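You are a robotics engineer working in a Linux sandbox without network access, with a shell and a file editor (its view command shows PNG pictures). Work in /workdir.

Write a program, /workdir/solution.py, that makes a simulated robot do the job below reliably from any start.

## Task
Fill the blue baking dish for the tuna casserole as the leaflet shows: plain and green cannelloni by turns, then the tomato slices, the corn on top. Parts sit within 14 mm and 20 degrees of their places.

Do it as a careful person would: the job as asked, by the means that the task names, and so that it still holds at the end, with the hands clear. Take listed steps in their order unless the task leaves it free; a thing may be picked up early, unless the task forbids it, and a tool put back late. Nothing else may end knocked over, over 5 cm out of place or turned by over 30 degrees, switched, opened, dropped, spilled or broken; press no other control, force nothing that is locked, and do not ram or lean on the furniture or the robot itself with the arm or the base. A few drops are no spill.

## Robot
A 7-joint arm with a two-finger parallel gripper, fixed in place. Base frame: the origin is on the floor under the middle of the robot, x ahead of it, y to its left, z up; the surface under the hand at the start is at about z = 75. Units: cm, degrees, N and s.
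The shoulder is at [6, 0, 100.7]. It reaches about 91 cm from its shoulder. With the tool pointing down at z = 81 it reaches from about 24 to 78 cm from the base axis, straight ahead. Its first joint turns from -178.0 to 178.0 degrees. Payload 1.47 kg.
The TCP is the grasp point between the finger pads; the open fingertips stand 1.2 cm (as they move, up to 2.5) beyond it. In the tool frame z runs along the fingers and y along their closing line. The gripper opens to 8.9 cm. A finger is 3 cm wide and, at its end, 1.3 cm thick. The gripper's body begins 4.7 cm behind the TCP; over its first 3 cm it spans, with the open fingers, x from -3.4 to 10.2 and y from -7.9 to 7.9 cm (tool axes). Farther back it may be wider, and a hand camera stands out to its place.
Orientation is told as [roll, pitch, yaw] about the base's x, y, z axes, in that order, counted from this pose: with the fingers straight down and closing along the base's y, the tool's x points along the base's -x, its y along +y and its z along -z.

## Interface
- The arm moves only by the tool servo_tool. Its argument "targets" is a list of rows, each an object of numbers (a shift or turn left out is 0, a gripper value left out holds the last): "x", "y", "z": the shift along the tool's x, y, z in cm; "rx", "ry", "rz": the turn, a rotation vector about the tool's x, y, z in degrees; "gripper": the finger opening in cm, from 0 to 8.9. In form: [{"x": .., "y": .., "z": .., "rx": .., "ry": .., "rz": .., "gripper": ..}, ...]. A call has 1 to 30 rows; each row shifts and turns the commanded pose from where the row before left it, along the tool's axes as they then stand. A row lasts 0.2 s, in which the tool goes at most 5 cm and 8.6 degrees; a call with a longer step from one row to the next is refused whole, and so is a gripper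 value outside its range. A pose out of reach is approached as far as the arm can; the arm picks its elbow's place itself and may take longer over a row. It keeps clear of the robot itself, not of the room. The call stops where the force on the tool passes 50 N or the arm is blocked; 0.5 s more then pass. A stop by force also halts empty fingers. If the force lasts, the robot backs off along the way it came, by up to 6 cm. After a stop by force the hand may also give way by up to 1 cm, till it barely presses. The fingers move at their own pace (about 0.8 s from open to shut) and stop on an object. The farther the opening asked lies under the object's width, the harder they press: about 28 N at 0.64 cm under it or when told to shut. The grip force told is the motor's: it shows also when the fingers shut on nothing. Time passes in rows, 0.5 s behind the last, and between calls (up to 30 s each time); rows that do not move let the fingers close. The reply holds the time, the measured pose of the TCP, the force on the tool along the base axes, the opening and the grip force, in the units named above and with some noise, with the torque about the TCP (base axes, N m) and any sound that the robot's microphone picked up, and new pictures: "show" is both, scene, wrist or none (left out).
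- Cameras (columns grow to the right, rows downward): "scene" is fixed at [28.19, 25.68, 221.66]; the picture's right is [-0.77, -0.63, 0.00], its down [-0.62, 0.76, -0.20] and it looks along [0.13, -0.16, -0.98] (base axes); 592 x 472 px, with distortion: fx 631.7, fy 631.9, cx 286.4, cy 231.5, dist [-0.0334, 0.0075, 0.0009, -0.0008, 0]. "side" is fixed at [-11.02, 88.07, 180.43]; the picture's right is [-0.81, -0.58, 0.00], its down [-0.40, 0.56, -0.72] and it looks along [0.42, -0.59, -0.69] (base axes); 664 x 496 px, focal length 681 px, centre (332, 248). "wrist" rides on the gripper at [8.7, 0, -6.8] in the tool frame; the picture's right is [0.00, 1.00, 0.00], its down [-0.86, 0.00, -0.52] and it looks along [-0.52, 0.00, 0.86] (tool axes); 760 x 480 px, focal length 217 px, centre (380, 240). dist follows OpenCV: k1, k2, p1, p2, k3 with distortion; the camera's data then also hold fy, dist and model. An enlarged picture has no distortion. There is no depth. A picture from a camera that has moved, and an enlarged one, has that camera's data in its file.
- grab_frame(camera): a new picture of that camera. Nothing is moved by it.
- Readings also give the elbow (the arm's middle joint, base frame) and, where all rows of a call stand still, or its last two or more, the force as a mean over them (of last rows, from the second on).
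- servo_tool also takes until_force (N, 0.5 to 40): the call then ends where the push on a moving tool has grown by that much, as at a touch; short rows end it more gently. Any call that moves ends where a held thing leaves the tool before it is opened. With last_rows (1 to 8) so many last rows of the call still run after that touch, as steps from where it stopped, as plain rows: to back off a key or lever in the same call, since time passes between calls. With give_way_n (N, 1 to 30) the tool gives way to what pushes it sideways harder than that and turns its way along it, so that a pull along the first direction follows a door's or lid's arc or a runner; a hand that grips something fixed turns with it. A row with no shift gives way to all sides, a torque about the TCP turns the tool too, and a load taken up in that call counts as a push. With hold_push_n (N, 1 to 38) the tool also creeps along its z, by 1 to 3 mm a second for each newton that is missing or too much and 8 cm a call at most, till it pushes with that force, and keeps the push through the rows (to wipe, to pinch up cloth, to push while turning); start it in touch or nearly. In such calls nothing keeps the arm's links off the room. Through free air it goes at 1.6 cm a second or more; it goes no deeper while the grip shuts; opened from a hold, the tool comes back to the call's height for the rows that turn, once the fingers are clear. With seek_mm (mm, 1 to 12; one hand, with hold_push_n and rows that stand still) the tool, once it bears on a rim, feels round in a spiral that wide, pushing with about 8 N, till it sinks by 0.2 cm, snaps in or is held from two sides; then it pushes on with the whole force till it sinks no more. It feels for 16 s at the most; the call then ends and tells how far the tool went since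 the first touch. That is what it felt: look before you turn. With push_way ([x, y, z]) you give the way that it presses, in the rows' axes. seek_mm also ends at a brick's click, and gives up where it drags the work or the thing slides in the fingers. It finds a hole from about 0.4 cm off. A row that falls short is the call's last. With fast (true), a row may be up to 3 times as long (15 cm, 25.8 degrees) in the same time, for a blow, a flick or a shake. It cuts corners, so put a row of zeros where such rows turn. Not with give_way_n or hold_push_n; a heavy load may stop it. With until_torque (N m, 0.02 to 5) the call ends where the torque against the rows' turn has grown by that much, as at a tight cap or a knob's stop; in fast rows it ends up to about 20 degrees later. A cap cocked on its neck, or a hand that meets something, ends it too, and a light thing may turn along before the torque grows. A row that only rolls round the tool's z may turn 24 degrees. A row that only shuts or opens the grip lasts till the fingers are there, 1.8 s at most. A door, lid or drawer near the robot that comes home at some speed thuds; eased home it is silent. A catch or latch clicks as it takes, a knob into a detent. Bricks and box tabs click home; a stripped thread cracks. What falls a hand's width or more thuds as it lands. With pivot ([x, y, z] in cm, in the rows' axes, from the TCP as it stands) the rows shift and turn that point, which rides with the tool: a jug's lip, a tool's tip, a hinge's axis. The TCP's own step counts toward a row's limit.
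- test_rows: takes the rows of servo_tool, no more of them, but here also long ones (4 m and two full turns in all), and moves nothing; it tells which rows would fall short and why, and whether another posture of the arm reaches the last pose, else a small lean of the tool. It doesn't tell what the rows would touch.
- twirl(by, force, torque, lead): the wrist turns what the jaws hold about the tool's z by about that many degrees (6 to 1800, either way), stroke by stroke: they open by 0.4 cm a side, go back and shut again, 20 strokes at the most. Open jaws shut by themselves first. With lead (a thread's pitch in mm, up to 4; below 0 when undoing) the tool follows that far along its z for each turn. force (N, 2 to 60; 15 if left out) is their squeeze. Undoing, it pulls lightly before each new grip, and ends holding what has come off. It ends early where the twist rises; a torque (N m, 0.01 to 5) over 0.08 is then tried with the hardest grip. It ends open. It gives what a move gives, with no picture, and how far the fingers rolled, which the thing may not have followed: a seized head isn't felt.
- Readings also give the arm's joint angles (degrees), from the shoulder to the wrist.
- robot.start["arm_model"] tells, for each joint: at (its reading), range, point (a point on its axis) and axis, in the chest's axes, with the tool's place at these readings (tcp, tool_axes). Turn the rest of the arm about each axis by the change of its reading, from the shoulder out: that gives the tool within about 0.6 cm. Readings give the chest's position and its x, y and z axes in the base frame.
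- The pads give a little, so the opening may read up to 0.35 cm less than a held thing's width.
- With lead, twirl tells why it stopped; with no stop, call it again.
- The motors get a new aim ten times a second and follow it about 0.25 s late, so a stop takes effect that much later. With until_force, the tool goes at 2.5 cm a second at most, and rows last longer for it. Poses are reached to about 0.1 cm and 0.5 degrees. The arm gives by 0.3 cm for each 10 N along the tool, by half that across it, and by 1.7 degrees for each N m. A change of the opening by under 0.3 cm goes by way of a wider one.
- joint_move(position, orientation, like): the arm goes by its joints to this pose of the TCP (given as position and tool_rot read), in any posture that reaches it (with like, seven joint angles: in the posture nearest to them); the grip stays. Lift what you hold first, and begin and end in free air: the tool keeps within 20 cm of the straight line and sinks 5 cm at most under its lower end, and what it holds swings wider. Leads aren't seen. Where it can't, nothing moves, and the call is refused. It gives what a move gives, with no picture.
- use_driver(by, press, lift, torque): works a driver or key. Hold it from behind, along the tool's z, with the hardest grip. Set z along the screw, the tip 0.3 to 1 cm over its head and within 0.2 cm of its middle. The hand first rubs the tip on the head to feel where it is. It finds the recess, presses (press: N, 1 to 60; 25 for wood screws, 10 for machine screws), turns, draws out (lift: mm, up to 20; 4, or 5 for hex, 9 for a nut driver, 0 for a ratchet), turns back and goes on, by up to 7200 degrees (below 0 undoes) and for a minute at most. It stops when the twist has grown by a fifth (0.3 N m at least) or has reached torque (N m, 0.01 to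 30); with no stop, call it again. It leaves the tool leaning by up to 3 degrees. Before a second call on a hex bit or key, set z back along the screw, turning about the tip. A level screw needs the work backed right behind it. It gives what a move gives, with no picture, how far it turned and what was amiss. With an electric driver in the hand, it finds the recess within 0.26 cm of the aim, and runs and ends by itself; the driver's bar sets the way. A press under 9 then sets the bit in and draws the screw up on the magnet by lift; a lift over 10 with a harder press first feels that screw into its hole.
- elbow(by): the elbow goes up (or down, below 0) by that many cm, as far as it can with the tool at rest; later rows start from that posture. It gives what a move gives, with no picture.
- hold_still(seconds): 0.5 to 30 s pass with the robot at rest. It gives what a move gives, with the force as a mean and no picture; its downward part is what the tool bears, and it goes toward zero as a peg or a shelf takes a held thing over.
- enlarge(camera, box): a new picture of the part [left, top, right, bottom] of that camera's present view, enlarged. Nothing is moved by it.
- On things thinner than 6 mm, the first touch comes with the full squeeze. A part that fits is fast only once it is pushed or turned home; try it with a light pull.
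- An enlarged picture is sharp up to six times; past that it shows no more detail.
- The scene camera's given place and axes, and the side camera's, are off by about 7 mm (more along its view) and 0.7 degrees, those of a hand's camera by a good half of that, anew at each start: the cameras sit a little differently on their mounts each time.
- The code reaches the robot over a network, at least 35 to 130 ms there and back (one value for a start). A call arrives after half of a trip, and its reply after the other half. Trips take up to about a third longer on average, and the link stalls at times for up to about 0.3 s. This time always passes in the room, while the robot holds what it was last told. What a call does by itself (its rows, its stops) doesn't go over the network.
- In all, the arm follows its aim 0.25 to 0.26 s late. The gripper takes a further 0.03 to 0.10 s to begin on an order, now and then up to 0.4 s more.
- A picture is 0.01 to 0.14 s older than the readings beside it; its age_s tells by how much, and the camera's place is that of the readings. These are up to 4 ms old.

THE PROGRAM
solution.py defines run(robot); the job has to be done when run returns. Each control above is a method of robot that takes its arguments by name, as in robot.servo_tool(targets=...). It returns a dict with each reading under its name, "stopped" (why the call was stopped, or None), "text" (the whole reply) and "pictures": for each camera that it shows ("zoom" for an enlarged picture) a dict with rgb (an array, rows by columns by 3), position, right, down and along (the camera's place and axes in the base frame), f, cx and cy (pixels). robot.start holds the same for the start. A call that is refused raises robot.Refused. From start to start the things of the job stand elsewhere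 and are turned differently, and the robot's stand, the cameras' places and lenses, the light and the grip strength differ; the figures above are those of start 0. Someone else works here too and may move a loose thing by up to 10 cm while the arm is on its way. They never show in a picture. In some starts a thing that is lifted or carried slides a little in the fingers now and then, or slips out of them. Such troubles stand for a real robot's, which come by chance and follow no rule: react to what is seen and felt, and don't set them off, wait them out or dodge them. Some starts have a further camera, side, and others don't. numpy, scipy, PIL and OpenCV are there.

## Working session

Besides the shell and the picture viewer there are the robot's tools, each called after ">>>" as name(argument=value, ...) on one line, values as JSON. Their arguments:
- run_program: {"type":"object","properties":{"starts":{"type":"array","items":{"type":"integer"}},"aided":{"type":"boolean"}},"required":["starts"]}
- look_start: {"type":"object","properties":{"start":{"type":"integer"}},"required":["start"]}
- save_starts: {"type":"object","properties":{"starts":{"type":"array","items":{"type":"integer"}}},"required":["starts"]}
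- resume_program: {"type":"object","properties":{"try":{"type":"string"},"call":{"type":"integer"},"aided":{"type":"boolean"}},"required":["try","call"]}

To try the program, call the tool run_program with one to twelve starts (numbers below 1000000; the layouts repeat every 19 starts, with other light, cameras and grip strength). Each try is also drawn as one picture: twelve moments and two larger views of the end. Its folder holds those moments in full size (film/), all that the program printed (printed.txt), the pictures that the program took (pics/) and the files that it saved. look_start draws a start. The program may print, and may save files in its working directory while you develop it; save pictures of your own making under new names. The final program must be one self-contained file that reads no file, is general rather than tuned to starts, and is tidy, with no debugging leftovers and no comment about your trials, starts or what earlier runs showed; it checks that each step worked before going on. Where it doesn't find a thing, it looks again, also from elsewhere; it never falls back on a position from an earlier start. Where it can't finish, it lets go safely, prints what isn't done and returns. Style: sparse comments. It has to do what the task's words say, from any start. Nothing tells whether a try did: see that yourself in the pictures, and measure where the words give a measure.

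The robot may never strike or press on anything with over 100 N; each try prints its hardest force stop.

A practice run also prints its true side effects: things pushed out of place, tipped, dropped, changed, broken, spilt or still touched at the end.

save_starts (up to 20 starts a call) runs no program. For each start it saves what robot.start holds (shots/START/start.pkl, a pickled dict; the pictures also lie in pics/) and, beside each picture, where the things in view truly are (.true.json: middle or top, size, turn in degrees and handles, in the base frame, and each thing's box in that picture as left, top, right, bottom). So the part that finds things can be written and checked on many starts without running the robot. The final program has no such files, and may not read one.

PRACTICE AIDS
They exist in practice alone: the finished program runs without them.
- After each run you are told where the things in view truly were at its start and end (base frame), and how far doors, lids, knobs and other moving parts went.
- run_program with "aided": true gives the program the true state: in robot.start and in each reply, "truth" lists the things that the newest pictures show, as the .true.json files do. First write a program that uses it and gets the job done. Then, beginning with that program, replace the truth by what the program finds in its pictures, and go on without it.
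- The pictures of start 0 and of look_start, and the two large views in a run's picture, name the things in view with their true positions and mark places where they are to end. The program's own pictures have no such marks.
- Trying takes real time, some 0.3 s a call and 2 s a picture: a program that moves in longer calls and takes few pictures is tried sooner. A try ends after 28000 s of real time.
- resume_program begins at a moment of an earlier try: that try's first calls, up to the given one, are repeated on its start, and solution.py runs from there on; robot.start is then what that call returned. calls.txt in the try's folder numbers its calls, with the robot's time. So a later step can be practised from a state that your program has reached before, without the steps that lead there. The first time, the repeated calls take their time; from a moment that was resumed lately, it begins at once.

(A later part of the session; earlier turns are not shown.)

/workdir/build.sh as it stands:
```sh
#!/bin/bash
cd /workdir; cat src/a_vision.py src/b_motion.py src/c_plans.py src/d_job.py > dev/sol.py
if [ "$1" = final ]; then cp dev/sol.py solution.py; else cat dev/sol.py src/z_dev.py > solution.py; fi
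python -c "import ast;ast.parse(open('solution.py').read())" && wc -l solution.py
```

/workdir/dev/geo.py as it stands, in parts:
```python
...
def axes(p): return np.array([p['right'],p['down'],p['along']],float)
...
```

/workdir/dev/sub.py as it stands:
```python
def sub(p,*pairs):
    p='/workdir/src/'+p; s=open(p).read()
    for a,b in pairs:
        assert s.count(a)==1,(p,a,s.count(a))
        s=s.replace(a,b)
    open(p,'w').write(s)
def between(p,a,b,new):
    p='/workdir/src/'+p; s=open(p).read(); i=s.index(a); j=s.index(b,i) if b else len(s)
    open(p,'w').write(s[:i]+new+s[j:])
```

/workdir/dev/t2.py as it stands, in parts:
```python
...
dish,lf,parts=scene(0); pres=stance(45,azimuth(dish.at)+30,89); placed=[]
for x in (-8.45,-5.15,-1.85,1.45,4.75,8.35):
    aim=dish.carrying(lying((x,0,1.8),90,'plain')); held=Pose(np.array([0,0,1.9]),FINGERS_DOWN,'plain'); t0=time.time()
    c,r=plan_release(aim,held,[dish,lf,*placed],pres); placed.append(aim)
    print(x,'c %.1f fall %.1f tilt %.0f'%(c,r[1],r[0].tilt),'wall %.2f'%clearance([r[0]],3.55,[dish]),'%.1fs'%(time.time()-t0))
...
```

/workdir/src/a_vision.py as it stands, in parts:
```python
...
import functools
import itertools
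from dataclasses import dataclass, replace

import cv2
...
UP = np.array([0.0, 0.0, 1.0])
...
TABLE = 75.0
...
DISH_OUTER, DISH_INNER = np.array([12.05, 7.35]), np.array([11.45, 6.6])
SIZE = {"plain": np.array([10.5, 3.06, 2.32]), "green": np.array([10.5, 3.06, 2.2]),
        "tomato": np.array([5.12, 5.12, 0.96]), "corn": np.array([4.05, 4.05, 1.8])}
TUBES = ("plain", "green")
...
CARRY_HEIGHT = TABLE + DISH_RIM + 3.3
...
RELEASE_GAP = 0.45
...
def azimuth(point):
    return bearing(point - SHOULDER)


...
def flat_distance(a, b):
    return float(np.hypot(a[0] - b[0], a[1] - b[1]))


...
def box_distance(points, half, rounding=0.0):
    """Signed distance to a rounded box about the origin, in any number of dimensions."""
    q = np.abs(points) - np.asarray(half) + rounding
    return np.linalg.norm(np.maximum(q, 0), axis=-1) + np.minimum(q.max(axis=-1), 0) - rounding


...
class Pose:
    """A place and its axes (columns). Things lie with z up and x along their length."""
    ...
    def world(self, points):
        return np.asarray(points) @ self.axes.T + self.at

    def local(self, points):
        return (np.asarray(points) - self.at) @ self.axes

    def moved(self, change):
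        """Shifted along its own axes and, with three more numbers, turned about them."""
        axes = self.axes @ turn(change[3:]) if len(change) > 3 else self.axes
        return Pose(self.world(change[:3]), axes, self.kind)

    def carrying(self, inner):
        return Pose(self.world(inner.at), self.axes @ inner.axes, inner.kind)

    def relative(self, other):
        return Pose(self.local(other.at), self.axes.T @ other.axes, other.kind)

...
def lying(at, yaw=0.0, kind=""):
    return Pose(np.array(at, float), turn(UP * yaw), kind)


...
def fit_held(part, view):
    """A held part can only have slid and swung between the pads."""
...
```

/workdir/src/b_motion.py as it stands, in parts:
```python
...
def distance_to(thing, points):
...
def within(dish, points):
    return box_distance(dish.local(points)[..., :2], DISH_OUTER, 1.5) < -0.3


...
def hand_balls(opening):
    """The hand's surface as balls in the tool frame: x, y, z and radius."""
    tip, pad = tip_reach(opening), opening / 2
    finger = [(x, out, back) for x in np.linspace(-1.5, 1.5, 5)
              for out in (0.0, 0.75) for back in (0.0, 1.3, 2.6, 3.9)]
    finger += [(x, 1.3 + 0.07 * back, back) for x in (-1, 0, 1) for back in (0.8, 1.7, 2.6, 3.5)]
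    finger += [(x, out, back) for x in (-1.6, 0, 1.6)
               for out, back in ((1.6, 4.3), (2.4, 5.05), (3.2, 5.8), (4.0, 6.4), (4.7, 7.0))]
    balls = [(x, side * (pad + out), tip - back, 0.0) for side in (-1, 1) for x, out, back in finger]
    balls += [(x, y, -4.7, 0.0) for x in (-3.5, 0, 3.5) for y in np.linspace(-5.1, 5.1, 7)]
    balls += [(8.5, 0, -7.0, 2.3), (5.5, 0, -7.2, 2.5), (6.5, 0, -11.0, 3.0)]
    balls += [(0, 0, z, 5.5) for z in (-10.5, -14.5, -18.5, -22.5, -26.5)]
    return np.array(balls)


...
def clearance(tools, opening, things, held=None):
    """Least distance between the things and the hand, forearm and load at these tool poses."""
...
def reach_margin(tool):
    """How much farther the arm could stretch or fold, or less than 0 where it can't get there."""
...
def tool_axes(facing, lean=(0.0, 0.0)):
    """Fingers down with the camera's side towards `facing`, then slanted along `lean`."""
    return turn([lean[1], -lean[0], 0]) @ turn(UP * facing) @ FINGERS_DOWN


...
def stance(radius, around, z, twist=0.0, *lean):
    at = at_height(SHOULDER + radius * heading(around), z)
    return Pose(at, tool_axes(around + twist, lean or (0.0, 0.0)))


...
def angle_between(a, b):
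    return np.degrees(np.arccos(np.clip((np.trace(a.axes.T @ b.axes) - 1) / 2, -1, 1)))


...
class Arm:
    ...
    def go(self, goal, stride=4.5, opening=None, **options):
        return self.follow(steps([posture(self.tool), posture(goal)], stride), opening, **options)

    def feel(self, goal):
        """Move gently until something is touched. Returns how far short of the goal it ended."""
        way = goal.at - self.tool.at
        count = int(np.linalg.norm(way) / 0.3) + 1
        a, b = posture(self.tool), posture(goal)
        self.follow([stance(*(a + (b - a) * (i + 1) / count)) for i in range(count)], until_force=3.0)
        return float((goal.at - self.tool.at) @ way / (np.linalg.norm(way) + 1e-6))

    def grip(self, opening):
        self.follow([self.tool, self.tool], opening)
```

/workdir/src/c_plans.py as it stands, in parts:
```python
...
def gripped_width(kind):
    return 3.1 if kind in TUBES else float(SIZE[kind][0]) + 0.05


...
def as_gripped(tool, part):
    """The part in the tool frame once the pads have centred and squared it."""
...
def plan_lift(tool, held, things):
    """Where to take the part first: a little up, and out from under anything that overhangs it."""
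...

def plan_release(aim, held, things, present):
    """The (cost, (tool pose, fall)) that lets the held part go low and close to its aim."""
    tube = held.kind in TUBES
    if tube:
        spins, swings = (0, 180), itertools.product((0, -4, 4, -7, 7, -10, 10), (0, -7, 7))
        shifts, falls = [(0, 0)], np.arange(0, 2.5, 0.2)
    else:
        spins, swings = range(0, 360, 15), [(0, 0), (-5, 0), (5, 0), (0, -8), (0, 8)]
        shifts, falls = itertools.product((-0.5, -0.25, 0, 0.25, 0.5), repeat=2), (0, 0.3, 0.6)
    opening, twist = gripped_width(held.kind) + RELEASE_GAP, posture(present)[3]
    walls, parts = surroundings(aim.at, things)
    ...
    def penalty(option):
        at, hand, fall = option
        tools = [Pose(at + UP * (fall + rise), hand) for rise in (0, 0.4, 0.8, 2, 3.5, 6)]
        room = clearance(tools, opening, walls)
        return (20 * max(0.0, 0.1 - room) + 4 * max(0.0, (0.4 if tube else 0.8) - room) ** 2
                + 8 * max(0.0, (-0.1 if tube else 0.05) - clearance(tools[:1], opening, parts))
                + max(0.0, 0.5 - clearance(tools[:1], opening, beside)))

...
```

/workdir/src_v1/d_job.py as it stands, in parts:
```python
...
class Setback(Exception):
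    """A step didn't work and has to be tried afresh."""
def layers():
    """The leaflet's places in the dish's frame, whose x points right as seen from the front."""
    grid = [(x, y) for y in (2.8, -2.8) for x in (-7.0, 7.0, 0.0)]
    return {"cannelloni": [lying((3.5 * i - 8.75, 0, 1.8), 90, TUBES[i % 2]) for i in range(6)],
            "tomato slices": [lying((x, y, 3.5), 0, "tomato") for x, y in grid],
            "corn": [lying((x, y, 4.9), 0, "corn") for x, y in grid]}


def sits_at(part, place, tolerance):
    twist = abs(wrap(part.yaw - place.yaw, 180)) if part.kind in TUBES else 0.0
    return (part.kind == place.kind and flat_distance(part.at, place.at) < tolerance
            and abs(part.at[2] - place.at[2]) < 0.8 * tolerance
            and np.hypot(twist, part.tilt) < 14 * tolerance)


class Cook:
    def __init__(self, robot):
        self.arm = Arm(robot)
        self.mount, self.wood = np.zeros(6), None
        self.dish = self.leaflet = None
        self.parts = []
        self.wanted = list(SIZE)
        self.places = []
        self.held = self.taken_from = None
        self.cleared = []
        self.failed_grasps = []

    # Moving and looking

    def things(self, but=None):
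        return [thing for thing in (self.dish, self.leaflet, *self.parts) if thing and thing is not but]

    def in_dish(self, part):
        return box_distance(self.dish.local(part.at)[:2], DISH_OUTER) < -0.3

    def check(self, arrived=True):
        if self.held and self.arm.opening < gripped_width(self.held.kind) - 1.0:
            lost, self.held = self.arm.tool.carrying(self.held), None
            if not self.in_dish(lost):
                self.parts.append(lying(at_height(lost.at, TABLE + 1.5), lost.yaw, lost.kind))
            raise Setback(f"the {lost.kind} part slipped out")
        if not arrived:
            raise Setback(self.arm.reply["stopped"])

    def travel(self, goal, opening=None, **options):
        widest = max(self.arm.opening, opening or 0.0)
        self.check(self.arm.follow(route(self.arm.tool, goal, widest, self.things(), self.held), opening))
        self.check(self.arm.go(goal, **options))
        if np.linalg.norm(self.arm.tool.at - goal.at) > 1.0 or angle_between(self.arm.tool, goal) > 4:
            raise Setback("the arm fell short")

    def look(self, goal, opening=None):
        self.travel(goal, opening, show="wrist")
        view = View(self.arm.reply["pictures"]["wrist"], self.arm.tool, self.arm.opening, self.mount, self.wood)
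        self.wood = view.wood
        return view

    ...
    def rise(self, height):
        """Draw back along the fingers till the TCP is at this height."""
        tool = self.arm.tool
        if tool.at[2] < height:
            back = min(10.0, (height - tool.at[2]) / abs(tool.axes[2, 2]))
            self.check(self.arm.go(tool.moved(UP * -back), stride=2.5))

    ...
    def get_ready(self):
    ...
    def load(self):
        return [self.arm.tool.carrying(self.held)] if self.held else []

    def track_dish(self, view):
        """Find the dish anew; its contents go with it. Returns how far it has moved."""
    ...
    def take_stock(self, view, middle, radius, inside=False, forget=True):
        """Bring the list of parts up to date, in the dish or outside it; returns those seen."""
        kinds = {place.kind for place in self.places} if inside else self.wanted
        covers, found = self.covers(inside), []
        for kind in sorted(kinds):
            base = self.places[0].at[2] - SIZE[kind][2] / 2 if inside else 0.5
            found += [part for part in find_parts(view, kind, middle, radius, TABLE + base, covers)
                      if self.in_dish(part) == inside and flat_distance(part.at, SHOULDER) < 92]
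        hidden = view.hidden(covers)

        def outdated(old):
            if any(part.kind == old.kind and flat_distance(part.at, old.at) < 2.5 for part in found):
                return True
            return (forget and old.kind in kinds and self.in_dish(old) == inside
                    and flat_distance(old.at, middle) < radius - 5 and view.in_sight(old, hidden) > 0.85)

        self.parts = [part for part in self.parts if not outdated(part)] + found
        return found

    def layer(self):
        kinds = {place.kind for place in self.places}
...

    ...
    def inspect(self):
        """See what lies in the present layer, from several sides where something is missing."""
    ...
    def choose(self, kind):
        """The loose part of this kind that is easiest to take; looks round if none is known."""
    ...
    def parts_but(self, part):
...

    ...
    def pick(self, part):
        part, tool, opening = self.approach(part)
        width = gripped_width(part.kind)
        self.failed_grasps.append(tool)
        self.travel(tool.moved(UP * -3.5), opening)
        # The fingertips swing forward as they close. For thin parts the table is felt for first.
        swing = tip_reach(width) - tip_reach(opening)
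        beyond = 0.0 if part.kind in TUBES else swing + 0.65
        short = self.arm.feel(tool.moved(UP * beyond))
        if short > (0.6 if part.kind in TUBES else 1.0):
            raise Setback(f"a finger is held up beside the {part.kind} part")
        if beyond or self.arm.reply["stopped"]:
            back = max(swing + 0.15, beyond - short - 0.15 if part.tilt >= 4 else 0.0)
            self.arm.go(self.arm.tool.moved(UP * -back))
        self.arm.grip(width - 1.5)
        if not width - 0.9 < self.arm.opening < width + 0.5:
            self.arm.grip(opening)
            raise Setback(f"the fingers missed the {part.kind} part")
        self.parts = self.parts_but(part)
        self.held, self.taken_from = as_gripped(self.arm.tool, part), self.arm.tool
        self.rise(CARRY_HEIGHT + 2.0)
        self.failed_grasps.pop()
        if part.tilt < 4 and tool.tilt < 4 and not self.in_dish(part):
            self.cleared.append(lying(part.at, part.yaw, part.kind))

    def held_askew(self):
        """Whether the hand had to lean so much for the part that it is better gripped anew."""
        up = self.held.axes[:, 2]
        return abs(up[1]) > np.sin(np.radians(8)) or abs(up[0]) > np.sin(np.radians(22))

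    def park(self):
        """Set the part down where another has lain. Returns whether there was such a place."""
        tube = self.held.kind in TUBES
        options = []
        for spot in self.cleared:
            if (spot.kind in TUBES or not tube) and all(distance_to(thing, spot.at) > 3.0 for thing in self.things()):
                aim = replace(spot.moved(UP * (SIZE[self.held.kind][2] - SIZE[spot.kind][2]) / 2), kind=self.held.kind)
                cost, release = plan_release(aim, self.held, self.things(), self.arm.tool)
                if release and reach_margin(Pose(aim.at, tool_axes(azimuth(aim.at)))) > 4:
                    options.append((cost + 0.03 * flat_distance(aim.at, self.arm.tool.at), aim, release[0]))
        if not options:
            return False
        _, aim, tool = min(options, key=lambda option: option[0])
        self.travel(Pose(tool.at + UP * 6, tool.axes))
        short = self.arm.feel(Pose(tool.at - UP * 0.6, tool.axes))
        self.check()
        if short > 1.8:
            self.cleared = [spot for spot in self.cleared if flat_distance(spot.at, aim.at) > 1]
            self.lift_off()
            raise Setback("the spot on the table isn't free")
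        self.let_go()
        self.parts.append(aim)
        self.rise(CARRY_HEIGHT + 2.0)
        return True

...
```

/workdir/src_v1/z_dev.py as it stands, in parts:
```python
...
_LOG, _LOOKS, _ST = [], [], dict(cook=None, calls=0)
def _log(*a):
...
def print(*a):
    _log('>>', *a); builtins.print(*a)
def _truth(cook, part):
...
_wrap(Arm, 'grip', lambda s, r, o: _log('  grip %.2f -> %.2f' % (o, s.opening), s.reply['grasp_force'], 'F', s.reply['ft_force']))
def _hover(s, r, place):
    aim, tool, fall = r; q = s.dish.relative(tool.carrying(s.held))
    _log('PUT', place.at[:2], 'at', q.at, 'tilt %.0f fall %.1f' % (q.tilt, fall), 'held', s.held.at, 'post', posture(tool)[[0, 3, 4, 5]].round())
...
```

```bash
cd /workdir/dev; python - <<'E'
from sub import *
sub('a_vision.py',('import itertools\n','import itertools\nfrom collections import Counter\n'))
sub('c_plans.py',
('''def plan_release(aim, held, things, present):
    """The (cost, (tool pose, fall)) that lets the held part go low and close to its aim."""
''','''def plan_release(aim, held, things, present, way=UP):
    """The (cost, (tool pose, fall)) that lets the held part go low and close to its aim.

    The hand comes and goes along `way`.
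    """
'''),
('''        tools = [Pose(at + UP * (fall + rise), hand) for rise''','''        tools = [Pose(at + UP * fall + way * rise, hand) for rise'''))
sub('d_job.py',
('''        self.failed_grasps = []

    # Moving''','''        self.failed_grasps = []
        self.corrections = Counter()

    # Moving'''),
('''        return box_distance(self.dish.local(part.at)[:2], DISH_OUTER) < -0.3
''','''        return bool(within(self.dish, part.at))
'''),
('''self.arm.opening < gripped_width(self.held.kind) - 1.0:
            lost, self.held = self.arm.tool.carrying(self.held), None
''','''self.arm.opening < gripped_width(self.held.kind) - 1.25:
            lost, self.held = self.arm.tool.carrying(self.held), None
            self.arm.grip(gripped_width(lost.kind))
'''),
('''        hidden = view.hidden(covers)

        def outdated''','''        if inside:
            found = [settled(part, TABLE + self.places[0].at[2], view.camera.at) for part in found]
        hidden = view.hidden(covers)

        def outdated'''),
('''class Cook:''','''def settled(part, level, eye):
    """One picture tells height poorly: a part near this level slides along the sight line to it."""
    if abs(part.at[2] - level) > 0.4 * SIZE[part.kind][2] + 0.1:
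        return part
    return replace(part, at=eye + (part.at - eye) * (level - eye[2]) / (part.at[2] - eye[2]))


class Cook:'''))
between('d_job.py','        self.arm.grip(width - 1.5)',None,'''        self.arm.grip(width - 1.5)
        if not width - 1.1 < self.arm.opening < width + 0.3:
            self.arm.grip(opening)
            raise Setback(f"the fingers missed the {part.kind} part")
        self.parts = self.parts_but(part)
        self.held, self.taken_from = as_gripped(self.arm.tool, part), self.arm.tool
        self.check(self.arm.go(plan_lift(self.arm.tool, self.held, self.things()), stride=1.0))
        if self.arm.reply["ft_force"][2] < -6.0:
            self.arm.go(self.taken_from, stride=1.0)
            self.let_go()
            raise Setback(f"the {part.kind} part is caught")
        self.rise(CARRY_HEIGHT + 2.0)
        self.failed_grasps.pop()
        if part.tilt < 4 and tool.tilt < 4 and not self.in_dish(part):
            self.cleared.append(lying(part.at, part.yaw, part.kind))

    def held_askew(self):
        """Whether the part had to be taken so awkwardly that it is better gripped anew."""
        up = self.held.axes[:, 2]
        return (abs(up[1]) > np.sin(np.radians(8)) or abs(up[0]) > np.sin(np.radians(22))
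                or abs(self.held.local(np.zeros(3))[0]) > 3.6)

    def park(self):
        """Set the part down where another has lain. Returns whether there was such a place."""
        options = []
        for spot in self.cleared:
            roomy = spot.kind in TUBES or self.held.kind not in TUBES
            if roomy and all(distance_to(thing, spot.at) > 3.0 for thing in self.things()):
                lift = (SIZE[self.held.kind][2] - SIZE[spot.kind][2]) / 2
                aim = replace(spot.moved(UP * lift), kind=self.held.kind)
                cost, release = plan_release(aim, self.held, self.things(), self.arm.tool)
                if release and reach_margin(Pose(aim.at, tool_axes(azimuth(aim.at)))) > 4:
                    options.append((cost + 0.03 * flat_distance(aim.at, self.arm.tool.at), aim, release[0]))
        if not options:
            return False
        _, aim, tool = min(options, key=lambda option: option[0])
        self.travel(Pose(tool.at + UP * 6, tool.axes))
        short = self.arm.feel(Pose(tool.at - UP * 0.6, tool.axes))
        self.check()
        if short > 1.8:
            self.cleared = [spot for spot in self.cleared if flat_distance(spot.at, aim.at) > 1]
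            self.lift_off()
            return self.park()
        self.let_go()
        self.rise(CARRY_HEIGHT + 2.0)
        return True

    def aim_for(self, place, attempt):
        """Where to let go: a little off the walls, tubes clear of each other, corn on its slice."""
        x, y, z = place.at
        others = [self.dish.relative(part) for part in self.parts if self.in_dish(part)]
        if place.kind in TUBES:
            # The tubes lie closer than drawn, which leaves room for a finger beside the last.
            tubes = [part.at[0] for part in others if part.kind in TUBES and part.at[2] < z + 1.0]
            least = max((other + 3.25 for other in tubes if x - 5 < other < x - 1.5), default=-np.inf)
            most = min((other - 3.25 for other in tubes if x + 1.5 < other < x + 5), default=np.inf)
            wanted = 8.35 if x > 8 else 0.945 * x - 0.15
            wanted = np.clip(wanted, least, most) if least < most else (least + most) / 2
            x = np.clip(wanted, max(x - 0.9, -8.45), min(x + 0.9, 8.45))
        else:
            below = [part.at for part in others if part.kind == "tomato" and flat_distance(part.at, place.at) < 1.5]
            x, y = (place.at[:2] + below[0][:2]) / 2 if below else (0.975 * x, 1.03 * y)
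        return self.dish.carrying(replace(place, at=np.array([x * (1 - 0.025 * attempt), y, z])))

    def hover(self, place, attempt):
        """Carry the part over its place and see how it hangs. Returns the release and the way out."""
        looked = False
        for _ in range(6):
            aim = self.aim_for(place, attempt)
            way = UP - 0.012 * place.at[0] * self.dish.axes[:, 0]
            release = plan_release(aim, self.held, self.things(), self.arm.tool, way)[1]
            if release is None:
                raise Setback("the place is out of reach")
            tool, fall = release
            above = Pose(tool.at + way * (CARRY_HEIGHT - aim.at[2] - fall), tool.axes)
            if looked and flat_distance(above.at, self.arm.tool.at) < 2.0 and angle_between(above, self.arm.tool) < 25:
                self.travel(above)
                return tool, fall, way
            view = self.look(above)
            held, share = fit_held(self.load()[0], view)
            if share > 0.4:
                self.held = view.tool.relative(held)
            looked = self.track_dish(view) < 2.5
        raise Setback("the hand can't be lined up with the place")

    def put(self, place):
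        for attempt in range(3):
            tool, fall, way = self.hover(place, attempt)
            beyond = 0.0 if fall else 0.5
            short = self.arm.feel(Pose(tool.at - way * beyond, tool.axes)) - beyond
            self.check()
            if short < (0.7 if attempt < 2 else 1.6):
                self.let_go(fall)
                self.lift_off(way)
                return
            self.lift_off(way)
        raise Setback("something is in the way in the dish")

    def let_go(self, fall=0.0):
        part, self.held = self.load()[0], None
        self.parts.append(replace(part, at=part.at - UP * fall))
        self.arm.grip(self.arm.opening + RELEASE_GAP)

    def lift_off(self, way=UP):
        tool = self.arm.tool
        self.check(self.arm.go(Pose(tool.at + way * (CARRY_HEIGHT + 2.5 - tool.at[2]), tool.axes), stride=2.0))

    def put_back(self):
        if not self.park():
            self.travel(self.taken_from.moved(UP * -8.0))
            self.arm.feel(self.taken_from.moved(UP * 0.3))
            self.check()
            self.let_go()
            self.rise(CARRY_HEIGHT + 2.0)

    # The layers

    def review(self):
        """Look into the dish. Returns the places still to fill and the parts that sit at none."""
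        self.inspect()
        strays, unfilled = self.layer(), []
        for place in self.places:
            tolerance = min(1.15 + 0.1 * self.corrections[place], 1.35)
            right = [part for part in strays if sits_at(part, self.dish.carrying(place), tolerance)]
            if right:
                strays.remove(right[0])
            else:
                unfilled.append(place)
        return unfilled, [part for part in strays if any(place.kind == part.kind for place in unfilled)]

    def improve(self, unfilled, strays):
        """Move one part: a stray in the dish if there is one, else the next in the leaflet's order."""
        if strays:
            part = max(strays, key=lambda stray: stray.at[2])
            place = min((place for place in unfilled if place.kind == part.kind),
                        key=lambda place: flat_distance(self.dish.world(place.at), part.at))
            self.corrections[place] += 1
        else:
            place = unfilled[0]
            part = self.choose(place.kind)
        self.pick(part)
        if not (self.held_askew() and self.park()):
            self.put(place)

    def fill(self, places):
        """Lay one layer. Returns the places that are left unfilled."""
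        self.places, self.failed_grasps = places, []
        unfilled = places
        for _ in range(4 * len(places) + 6):
            try:
                self.rise(CARRY_HEIGHT)
                if self.held:
                    self.put_back()
                unfilled, strays = self.review()
                if not unfilled:
                    break
                self.improve(unfilled, strays)
            except Setback as setback:
                print(f"Trying again: {setback}.")
        self.wanted = [kind for kind in self.wanted if all(place.kind != kind for place in places)]
        return unfilled

    def withdraw(self):
        if self.held:
            self.put_back()
        self.rise(CARRY_HEIGHT + 2.0)
        self.travel(stance(36.0, azimuth(self.arm.tool.at), 103.0))


def run(robot):
    cook, left = Cook(robot), layers()
    try:
        cook.get_ready()
        for name, places in layers().items():
            left[name] = cook.fill(places)
            if left[name]:
                break
    except (Setback, robot.Refused) as trouble:
        print(f"Giving up: {trouble}.")
    try:
        cook.withdraw()
    except (Setback, robot.Refused) as trouble:
        print(f"The hand couldn't withdraw fully: {trouble}.")
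    missing = [f"{name} ({len(places)} places)" for name, places in left.items() if places]
    print("Not done: " + ", ".join(missing) + "." if missing else "The dish is filled.")
''')
sub('z_dev.py',
('''def _hover(s, r, place):
    aim, tool, fall = r;''','''def _hover(s, r, place, attempt):
    tool, fall, way = r;'''),
('''    _log('>>', *a); builtins.print(*a)''','''    _log('>>', *a); _ST['prints'] = _ST.get('prints', 0) + 1
    if _ST['prints'] < 5 or not str(a[0]).startswith('Trying'): builtins.print(*a)'''))
E
cd /workdir; ./build.sh; cd dev; sed -i 's/c,r=plan_release(aim,held,\[dish,lf,\*placed\],pres)/c,r=plan_release(aim,held,[dish,lf,*placed],pres,UP-.012*x*dish.axes[:,0])/' t2.py; python t2.py | sed -n 3,11p
```

```text
1395 solution.py
-8.45 c 5.3 fall 0.0 tilt 10 wall -0.01 0.3s
-5.15 c 0.9 fall 1.8 tilt 0 wall 2.88 0.1s
-1.85 c 0.9 fall 1.8 tilt 0 wall 4.09 0.1s
1.45 c 0.9 fall 1.8 tilt 0 wall 4.09 0.1s
4.75 c 0.9 fall 1.8 tilt 0 wall 3.19 0.1s
8.35 c 4.0 fall 2.0 tilt 10 wall 0.09 0.4s
tomato -7.0 2.8 [-6.83  2.88  3.5 ] c 0.6 fall 0.0 tilt 0 spin 30 wall 0.42 0.1s
tomato 7.0 2.8 [6.83 2.88 3.5 ] c 0.6 fall 0.0 tilt 0 spin -30 wall 0.42 0.1s
tomato 0.0 2.8 [-0.    2.88  3.5 ] c 0.2 fall 0.0 tilt 0 spin -30 wall 0.64 0.1s
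```

```bash
cd /workdir/dev; python - <<'E'
from sub import *
sub('c_plans.py',
('''        room = clearance(tools, opening, walls)
        return (20 * max(0.0, 0.1 - room) + 4 * max(0.0, (0.4 if tube else 0.8) - room) ** 2
''','''        room = clearance(tools, opening - RELEASE_GAP, walls)
        return (20 * max(0.0, 0.15 - room) + 4 * max(0.0, (0.4 if tube else 1.0) - room) ** 2
'''))
sub('d_job.py',
('''            least = max((other + 3.25 for other in tubes if x - 5 < other < x - 1.5), default=-np.inf)
            most = min((other - 3.25 for other in tubes if x + 1.5 < other < x + 5), default=np.inf)
            wanted = 8.35 if x > 8 else 0.945 * x - 0.15
''','''            least = max((other + 3.2 for other in tubes if x - 5 < other < x - 1.5), default=-np.inf)
            most = min((other - 3.2 for other in tubes if x + 1.5 < other < x + 5), default=np.inf)
            wanted = 8.25 if x > 8 else 0.937 * x - 0.1
'''),
('max(x - 0.9, -8.45), min(x + 0.9, 8.45))','max(x - 0.9, -8.35), min(x + 0.9, 8.35))'))
E
cd /workdir; ./build.sh; cd dev; sed -i 's/(-8.45,-5.15,-1.85,1.45,4.75,8.35)/(-8.3,-5.02,-1.74,1.54,4.82,8.3)/' t2.py; python t2.py | sed -n 3,11p
```

```text
1395 solution.py
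-8.3 c 0.3 fall 0.0 tilt 4 wall 0.07 0.0s
-5.02 c 0.9 fall 1.8 tilt 0 wall 2.98 0.1s
-1.74 c 0.9 fall 1.8 tilt 0 wall 4.09 0.1s
1.54 c 0.9 fall 1.8 tilt 0 wall 4.09 0.1s
4.82 c 0.9 fall 1.8 tilt 0 wall 3.13 0.1s
8.3 c 1.2 fall 1.8 tilt 4 wall 0.07 0.2s
tomato -7.0 2.8 [-6.83  2.88  3.5 ] c 0.7 fall 0.0 tilt 5 spin -0 wall 0.53 0.1s
tomato 7.0 2.8 [6.83 2.88 3.5 ] c 0.7 fall 0.0 tilt 0 spin -30 wall 0.42 0.1s
tomato 0.0 2.8 [-0.    2.88  3.5 ] c 0.4 fall 0.0 tilt 0 spin -0 wall 2.22 0.1s
```

```bash
cd /workdir/dev; python - <<'E'
from sub import *
sub('b_motion.py',('((1.6, 4.3), (2.4, 5.05), (3.2, 5.8), (4.0, 6.4), (4.7, 7.0))','((1.6, 4.3), (2.0, 4.7), (2.4, 5.05), (3.2, 5.8), (4.0, 6.4), (4.7, 7.0))'))
E
cd /workdir; ./build.sh; cd dev; python t2.py | sed -n '3p;8p'
```

```text
1395 solution.py
-8.3 c 0.5 fall 0.4 tilt 4 wall 0.07 0.0s
8.3 c 1.2 fall 1.8 tilt 4 wall 0.07 0.2s
```

>>> run_program(starts=[65,59,62,68,58,67], aided=true)

```text
start 65: the program ran to its end; ended at 659 s after 395 calls; force stops 0; side effects: none; picture: runs/010_start65/film.png
truly, at the start (base frame, cm): blue baking dish middle [47.8, -5.4, 78.1], turned -90.0 degrees; plain cannelloni middle [37.7, 34.6, 76.8], turned 31.0 degrees; spinach cannelloni middle [48.9, 31.4, 77.2], turned 19.0 degrees; plain cannelloni middle [36.5, 22.1, 77.2], turned -88.0 degrees; spinach cannelloni middle [50.3, 22.2, 77.2], turned -87.0 degrees; plain cannelloni middle [31.4, 12.3, 77.2], turned 159.0 degrees; spinach cannelloni middle [44.0, 8.3, 76.2], turned -90.0 degrees; tomato slice middle [32.5, -8.0, 75.5], turned -33.0 degrees; corn wheel middle [59.3, -16.7, 75.9], turned -4.0 degrees; tomato slice middle [38.7, -24.2, 76.3], turned 97.0 degrees; corn wheel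 middle [56.9, -33.7, 76.7], turned 161.0 degrees; tomato slice middle [28.1, -31.0, 76.0], turned -109.0 degrees; corn wheel middle [69.7, -30.6, 75.9], turned -127.0 degrees; tomato slice middle [40.7, -34.4, 76.3], turned 137.0 degrees; corn wheel middle [71.3, -40.0, 75.9], turned 90.0 degrees; tomato slice middle [33.4, -42.2, 76.3], turned 119.0 degrees
truly, at the end (base frame, cm): blue baking dish middle [47.8, -5.4, 78.1], turned -90.0 degrees; plain cannelloni middle [48.0, -9.9, 76.8], turned -91.0 degrees; spinach cannelloni middle [47.7, -6.8, 76.8], turned -91.0 degrees; plain cannelloni middle [47.8, -3.5, 76.8], turned -92.0 degrees; spinach cannelloni middle [48.0, -0.2, 76.8], turned -90.0 degrees; plain cannelloni middle [47.8, 3.1, 76.8], turned 92.0 degrees; spinach cannelloni middle [47.9, -13.7, 76.8], turned -90.0 degrees; tomato slice middle [50.7, 1.5, 78.5], turned -3.0 degrees; corn wheel middle [50.5, 1.8, 79.9], turned 10.0 degrees; tomato slice middle [50.6, -12.1, 78.5], turned 127.0 degrees; corn wheel middle [50.5, -5.2, 79.9], turned -169.0 degrees; tomato slice middle [45.0, 1.4, 78.5], turned -33.0 degrees; corn wheel middle [44.8, -5.6, 79.9], turned -9.0 degrees; tomato slice middle [50.7, -5.3, 78.5], turned -164.0 degrees; corn wheel middle [44.9, -12.3, 79.9], turned 137.0 degrees; tomato slice middle [45.0, -5.5, 78.5], turned 163.0 degrees
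The dish is filled.

start 59: the program ran to its end; ended at 665 s after 416 calls; force stops 0; side effects: none; picture: runs/010_start59/film.png
truly, at the start (base frame, cm): blue baking dish middle [48.5, -14.8, 78.1], turned -89.0 degrees; plain cannelloni middle [34.0, 21.5, 77.2], turned 4.0 degrees; spinach cannelloni middle [53.8, 22.4, 77.1], turned -142.0 degrees; plain cannelloni middle [35.4, 12.5, 77.2], turned -90.0 degrees; spinach cannelloni middle [49.2, 12.2, 77.2], turned -89.0 degrees; plain cannelloni middle [32.5, -2.4, 76.2], turned 98.0 degrees; spinach cannelloni middle [49.0, 6.0, 77.2], turned -91.0 degrees; tomato slice middle [28.0, -34.3, 76.0], turned -22.0 degrees; corn wheel middle [34.7, -13.3, 75.9], turned -149.0 degrees; tomato slice middle [40.7, -36.6, 76.3], turned 124.0 degrees; corn wheel middle [72.7, -53.5, 75.9], turned -123.0 degrees; tomato slice middle [33.4, -44.4, 76.3], turned 144.0 degrees; corn wheel middle [67.2, -33.8, 75.9], turned 9.0 degrees; tomato slice middle [42.1, -45.2, 76.3], turned -120.0 degrees; corn wheel middle [74.5, -38.7, 75.9], turned -169.0 degrees; tomato slice middle [27.9, -53.9, 76.0], turned -4.0 degrees
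truly, at the end (base frame, cm): blue baking dish middle [48.5, -14.8, 78.1], turned -89.0 degrees; plain cannelloni middle [48.8, -19.5, 76.8], turned -90.0 degrees; spinach cannelloni middle [49.0, -23.7, 76.8], turned -88.0 degrees; plain cannelloni middle [48.5, -13.0, 76.8], turned -90.0 degrees; spinach cannelloni middle [48.6, -16.2, 76.8], turned -90.0 degrees; plain cannelloni middle [48.3, -6.3, 76.8], turned 92.0 degrees; spinach cannelloni middle [48.7, -9.5, 76.8], turned -89.0 degrees; tomato slice middle [51.6, -21.5, 78.5], turned 23.0 degrees; corn wheel middle [51.0, -7.7, 79.9], turned -147.0 degrees; tomato slice middle [51.1, -7.8, 78.5], turned 126.0 degrees; corn wheel middle [45.7, -14.9, 79.9], turned -106.0 degrees; tomato slice middle [45.5, -8.0, 78.5], turned 175.0 degrees; corn wheel middle [45.5, -7.8, 79.9], turned 130.0 degrees; tomato slice middle [51.5, -14.8, 78.5], turned -118.0 degrees; corn wheel middle [46.0, -21.9, 79.9], turned -168.0 degrees; tomato slice middle [45.7, -15.0, 78.5], turned -17.0 degrees
The dish is filled.

start 62: the program ran to its end; ended at 672 s after 424 calls; force stops 0; side effects: none; picture: runs/010_start62/film.png
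truly, at the start (base frame, cm): blue baking dish middle [47.4, -16.0, 78.1], turned -89.0 degrees; plain cannelloni middle [38.6, 22.8, 76.7], turned -40.0 degrees; spinach cannelloni middle [51.7, 16.1, 77.2], turned -89.0 degrees; plain cannelloni middle [27.3, 13.1, 76.2], turned -171.0 degrees; spinach cannelloni middle [51.9, 9.9, 77.2], turned -86.0 degrees; plain cannelloni middle [38.3, 3.3, 77.2], turned -87.0 degrees; spinach cannelloni middle [52.1, 3.7, 77.2], turned -88.0 degrees; tomato slice middle [29.6, -32.4, 76.1], turned -171.0 degrees; corn wheel middle [47.4, -36.4, 76.7], turned 108.0 degrees; tomato slice middle [39.7, -36.7, 76.3], turned 126.0 degrees; corn wheel middle [50.0, -53.5, 76.7], turned 58.0 degrees; tomato slice middle [28.5, -44.4, 76.2], turned 148.0 degrees; corn wheel middle [47.7, -44.2, 76.7], turned 93.0 degrees; tomato slice middle [40.0, -44.5, 76.3], turned 139.0 degrees; corn wheel middle [56.8, -45.0, 76.7], turned 25.0 degrees; tomato slice middle [30.9, -54.4, 76.3], turned 7.0 degrees
truly, at the end (base frame, cm): blue baking dish middle [47.4, -16.0, 78.1], turned -89.0 degrees; plain cannelloni middle [47.5, -13.8, 76.8], turned -91.0 degrees; spinach cannelloni middle [47.5, -24.4, 76.8], turned -89.0 degrees; plain cannelloni middle [47.6, -20.7, 76.8], turned 91.0 degrees; spinach cannelloni middle [47.5, -17.5, 76.8], turned -88.0 degrees; plain cannelloni middle [47.2, -7.5, 76.8], turned -90.0 degrees; spinach cannelloni middle [47.4, -10.7, 76.8], turned -91.0 degrees; tomato slice middle [50.7, -23.0, 78.5], turned -138.0 degrees; corn wheel middle [49.9, -8.8, 79.9], turned 155.0 degrees; tomato slice middle [50.2, -8.9, 78.5], turned 172.0 degrees; corn wheel middle [44.4, -9.0, 79.9], turned 59.0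 degrees; tomato slice middle [44.8, -22.9, 78.5], turned 164.0 degrees; corn wheel middle [50.7, -23.0, 79.9], turned 110.0 degrees; tomato slice middle [50.3, -16.0, 78.5], turned 170.0 degrees; corn wheel middle [50.4, -15.9, 79.9], turned 41.0 degrees; tomato slice middle [44.6, -16.0, 78.5], turned 53.0 degrees
Trying again: a finger is held up beside the plain part.
The dish is filled.

start 68: the program ran to its end; ended at 707 s after 434 calls; force stops 0; side effects: none; picture: runs/010_start68/film.png
truly, at the start (base frame, cm): blue baking dish middle [46.4, -16.4, 78.1], turned -91.0 degrees; plain cannelloni middle [36.3, 21.0, 77.2], turned -3.0 degrees; spinach cannelloni middle [47.8, 21.8, 77.1], turned 1.0 degrees; plain cannelloni middle [34.0, 12.1, 77.2], turned -90.0 degrees; spinach cannelloni middle [47.8, 11.7, 77.2], turned -89.0 degrees; plain cannelloni middle [30.4, 2.1, 77.1], turned -161.0 degrees; spinach cannelloni middle [40.5, 3.5, 77.2], turned -70.0 degrees; tomato slice middle [32.3, -22.4, 75.5], turned 130.0 degrees; corn wheel middle [34.2, -12.4, 75.9], turned 13.0 degrees; tomato slice middle [40.7, -36.6, 76.3], turned 124.0 degrees; corn wheel middle [55.7, -36.6, 76.7], turned 103.0 degrees; tomato slice middle [33.4, -44.4, 76.3], turned 144.0 degrees; corn wheel middle [48.4, -35.1, 76.7], turned -61.0 degrees; tomato slice middle [40.7, -44.4, 76.3], turned 137.0 degrees; corn wheel middle [66.9, -46.3, 75.9], turned 2.0 degrees; tomato slice middle [27.6, -53.2, 76.0], turned -72.0 degrees
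truly, at the end (base frame, cm): blue baking dish middle [46.4, -16.4, 78.1], turned -91.0 degrees; plain cannelloni middle [46.5, -21.2, 76.8], turned -92.0 degrees; spinach cannelloni middle [46.4, -17.9, 76.8], turned -90.0 degrees; plain cannelloni middle [46.4, -7.7, 76.8], turned -91.0 degrees; spinach cannelloni middle [46.2, -24.8, 76.8], turned -90.0 degrees; plain cannelloni middle [46.4, -14.6, 76.8], turned -90.0 degrees; spinach cannelloni middle [46.5, -11.2, 76.8], turned -89.0 degrees; tomato slice middle [43.4, -16.5, 78.5], turned 114.0 degrees; corn wheel middle [49.3, -9.4, 79.9], turned 12.0 degrees; tomato slice middle [49.4, -9.5, 78.5], turned -177.0 degrees; corn wheel middle [49.5, -16.5, 79.9], turned 132.0 degrees; tomato slice middle [49.3, -23.2, 78.5], turned -172.0 degrees; corn wheel middle [49.1, -23.3, 79.9], turned -31.0 degrees; tomato slice middle [49.5, -16.3, 78.5], turned 159.0 degrees; corn wheel middle [43.4, -16.5, 79.9], turned 16.0 degrees; tomato slice middle [43.5, -23.2, 78.5], turned -66.0 degrees
Trying again: the green part slipped out.
Trying again: the plain part isn't where it was.
Trying again: the corn part slipped out.
The dish is filled.

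start 58: the program ran to its end; ended at 374 s after 180 calls; force stops 0; side effects: none; picture: runs/010_start58/film.png
truly, at the start (base frame, cm): blue baking dish middle [27.0, 47.7, 78.1], turned -45.0 degrees; plain cannelloni middle [-12.2, 60.8, 76.2], turned -134.0 degrees; spinach cannelloni middle [-4.0, 71.9, 77.0], turned -153.0 degrees; plain cannelloni middle [0.6, 61.6, 77.2], turned -43.0 degrees; spinach cannelloni middle [10.3, 71.4, 77.2], turned -42.0 degrees; plain cannelloni middle [3.3, 48.5, 76.4], turned 89.0 degrees; spinach cannelloni middle [14.7, 67.0, 77.2], turned -44.0 degrees; tomato slice middle [21.7, 28.6, 75.5], turned -126.0 degrees; corn wheel middle [47.3, 35.5, 76.7], turned -127.0 degrees; tomato slice middle [36.0, 27.2, 76.3], turned 165.0 degrees; corn wheel middle [42.0, 49.3, 75.9], turned 53.0 degrees; tomato slice middle [30.4, 19.2, 76.3], turned -140.0 degrees; corn wheel middle [10.4, 42.6, 75.9], turned 7.0 degrees; tomato slice middle [41.1, 21.3, 76.3], turned 178.0 degrees; corn wheel middle [39.9, 33.4, 76.7], turned -136.0 degrees; tomato slice middle [40.8, 10.6, 76.3], turned 160.0 degrees
truly, at the end (base frame, cm): blue baking dish middle [27.0, 47.7, 78.1], turned -45.0 degrees; plain cannelloni middle [29.9, 45.1, 76.8], turned 134.0 degrees; spinach cannelloni middle [32.9, 41.9, 76.8], turned 134.0 degrees; plain cannelloni middle [25.2, 49.3, 76.8], turned -46.0 degrees; spinach cannelloni middle [27.5, 47.2, 76.8], turned -46.0 degrees; plain cannelloni middle [20.7, 54.2, 76.8], turned 135.0 degrees; spinach cannelloni middle [23.2, 51.6, 76.8], turned -46.0 degrees; tomato slice middle [21.7, 28.6, 75.5], turned -126.0 degrees; corn wheel middle [47.3, 35.5, 76.7],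 turned -127.0 degrees; tomato slice middle [36.0, 27.2, 76.3], turned 165.0 degrees; corn wheel middle [42.0, 49.3, 75.9], turned 53.0 degrees; tomato slice middle [30.4, 19.2, 76.3], turned -140.0 degrees; corn wheel middle [10.4, 42.6, 75.9], turned 7.0 degrees; tomato slice middle [41.1, 21.3, 76.3], turned 178.0 degrees; corn wheel middle [39.9, 33.4, 76.7], turned -136.0 degrees; tomato slice middle [40.8, 10.6, 76.3], turned 160.0 degrees
Trying again: there's no room to grasp the plain part.
Trying again: there's no room to grasp the plain part.
Trying again: there's no room to grasp the plain part.
Trying again: there's no room to grasp the plain part.
Not done: cannelloni (1 places), tomato slices (6 places), corn (6 places).

start 67: the program ran to its end; ended at 754 s after 456 calls; force stops 0; side effects: none; picture: runs/010_start67/film.png
truly, at the start (base frame, cm): blue baking dish middle [34.2, 41.5, 78.1], turned -46.0 degrees; plain cannelloni middle [4.3, 64.2, 77.1], turned -134.0 degrees; spinach cannelloni middle [6.1, 69.6, 76.8], turned -134.0 degrees; plain cannelloni middle [8.2, 52.7, 77.2], turned -39.0 degrees; spinach cannelloni middle [23.5, 71.9, 76.8], turned -14.0 degrees; plain cannelloni middle [12.9, 48.7, 77.2], turned -39.0 degrees; spinach cannelloni middle [25.0, 60.8, 77.2], turned -57.0 degrees; tomato slice middle [33.9, 14.4, 76.2], turned -169.0 degrees; corn wheel middle [49.5, 26.0, 76.7], turned 151.0 degrees; tomato slice middle [44.1, 20.6, 76.3], turned 169.0 degrees; corn wheel middle [22.0, 28.9, 75.9], turned -142.0 degrees; tomato slice middle [44.4, 9.9, 76.3], turned -171.0 degrees; corn wheel middle [55.6, 31.3, 76.7], turned 111.0 degrees; tomato slice middle [49.6, 15.1, 76.3], turned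 -178.0 degrees; corn wheel middle [70.9, 29.1, 75.9], turned 136.0 degrees; tomato slice middle [48.3, 0.2, 76.2], turned 53.0 degrees
truly, at the end (base frame, cm): blue baking dish middle [34.2, 41.5, 78.1], turned -46.0 degrees; plain cannelloni middle [37.3, 37.8, 76.8], turned 135.0 degrees; spinach cannelloni middle [39.9, 35.4, 76.8], turned 134.0 degrees; plain cannelloni middle [32.9, 42.9, 76.8], turned -46.0 degrees; spinach cannelloni middle [35.3, 40.7, 76.8], turned -46.0 degrees; plain cannelloni middle [28.3, 47.7, 76.8], turned -46.0 degrees; spinach cannelloni middle [30.6, 45.2, 76.8], turned -47.0 degrees; tomato slice middle [27.3, 44.6, 78.5], turned -139.0 degrees; corn wheel middle [36.0, 43.6, 79.9], turned -180.0 degrees; tomato slice middle [31.4, 48.5, 78.5], turned -177.0 degrees; corn wheel middle [31.2, 48.6, 79.9], turned -159.0 degrees; tomato slice middle [36.0, 43.6, 78.5], turned -127.0 degrees; corn wheel middle [40.9, 38.6, 79.9], turned 141.0 degrees; tomato slice middle [40.8, 38.8, 78.5], turned -134.0 degrees; corn wheel middle [36.9, 34.4, 79.9], turned 166.0 degrees; tomato slice middle [32.0, 39.5, 78.5], turned 98.0 degrees
Trying again: the green part slipped out.
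Trying again: the plain part isn't where it was.
Trying again: the plain part isn't where it was.
The dish is filled.
```

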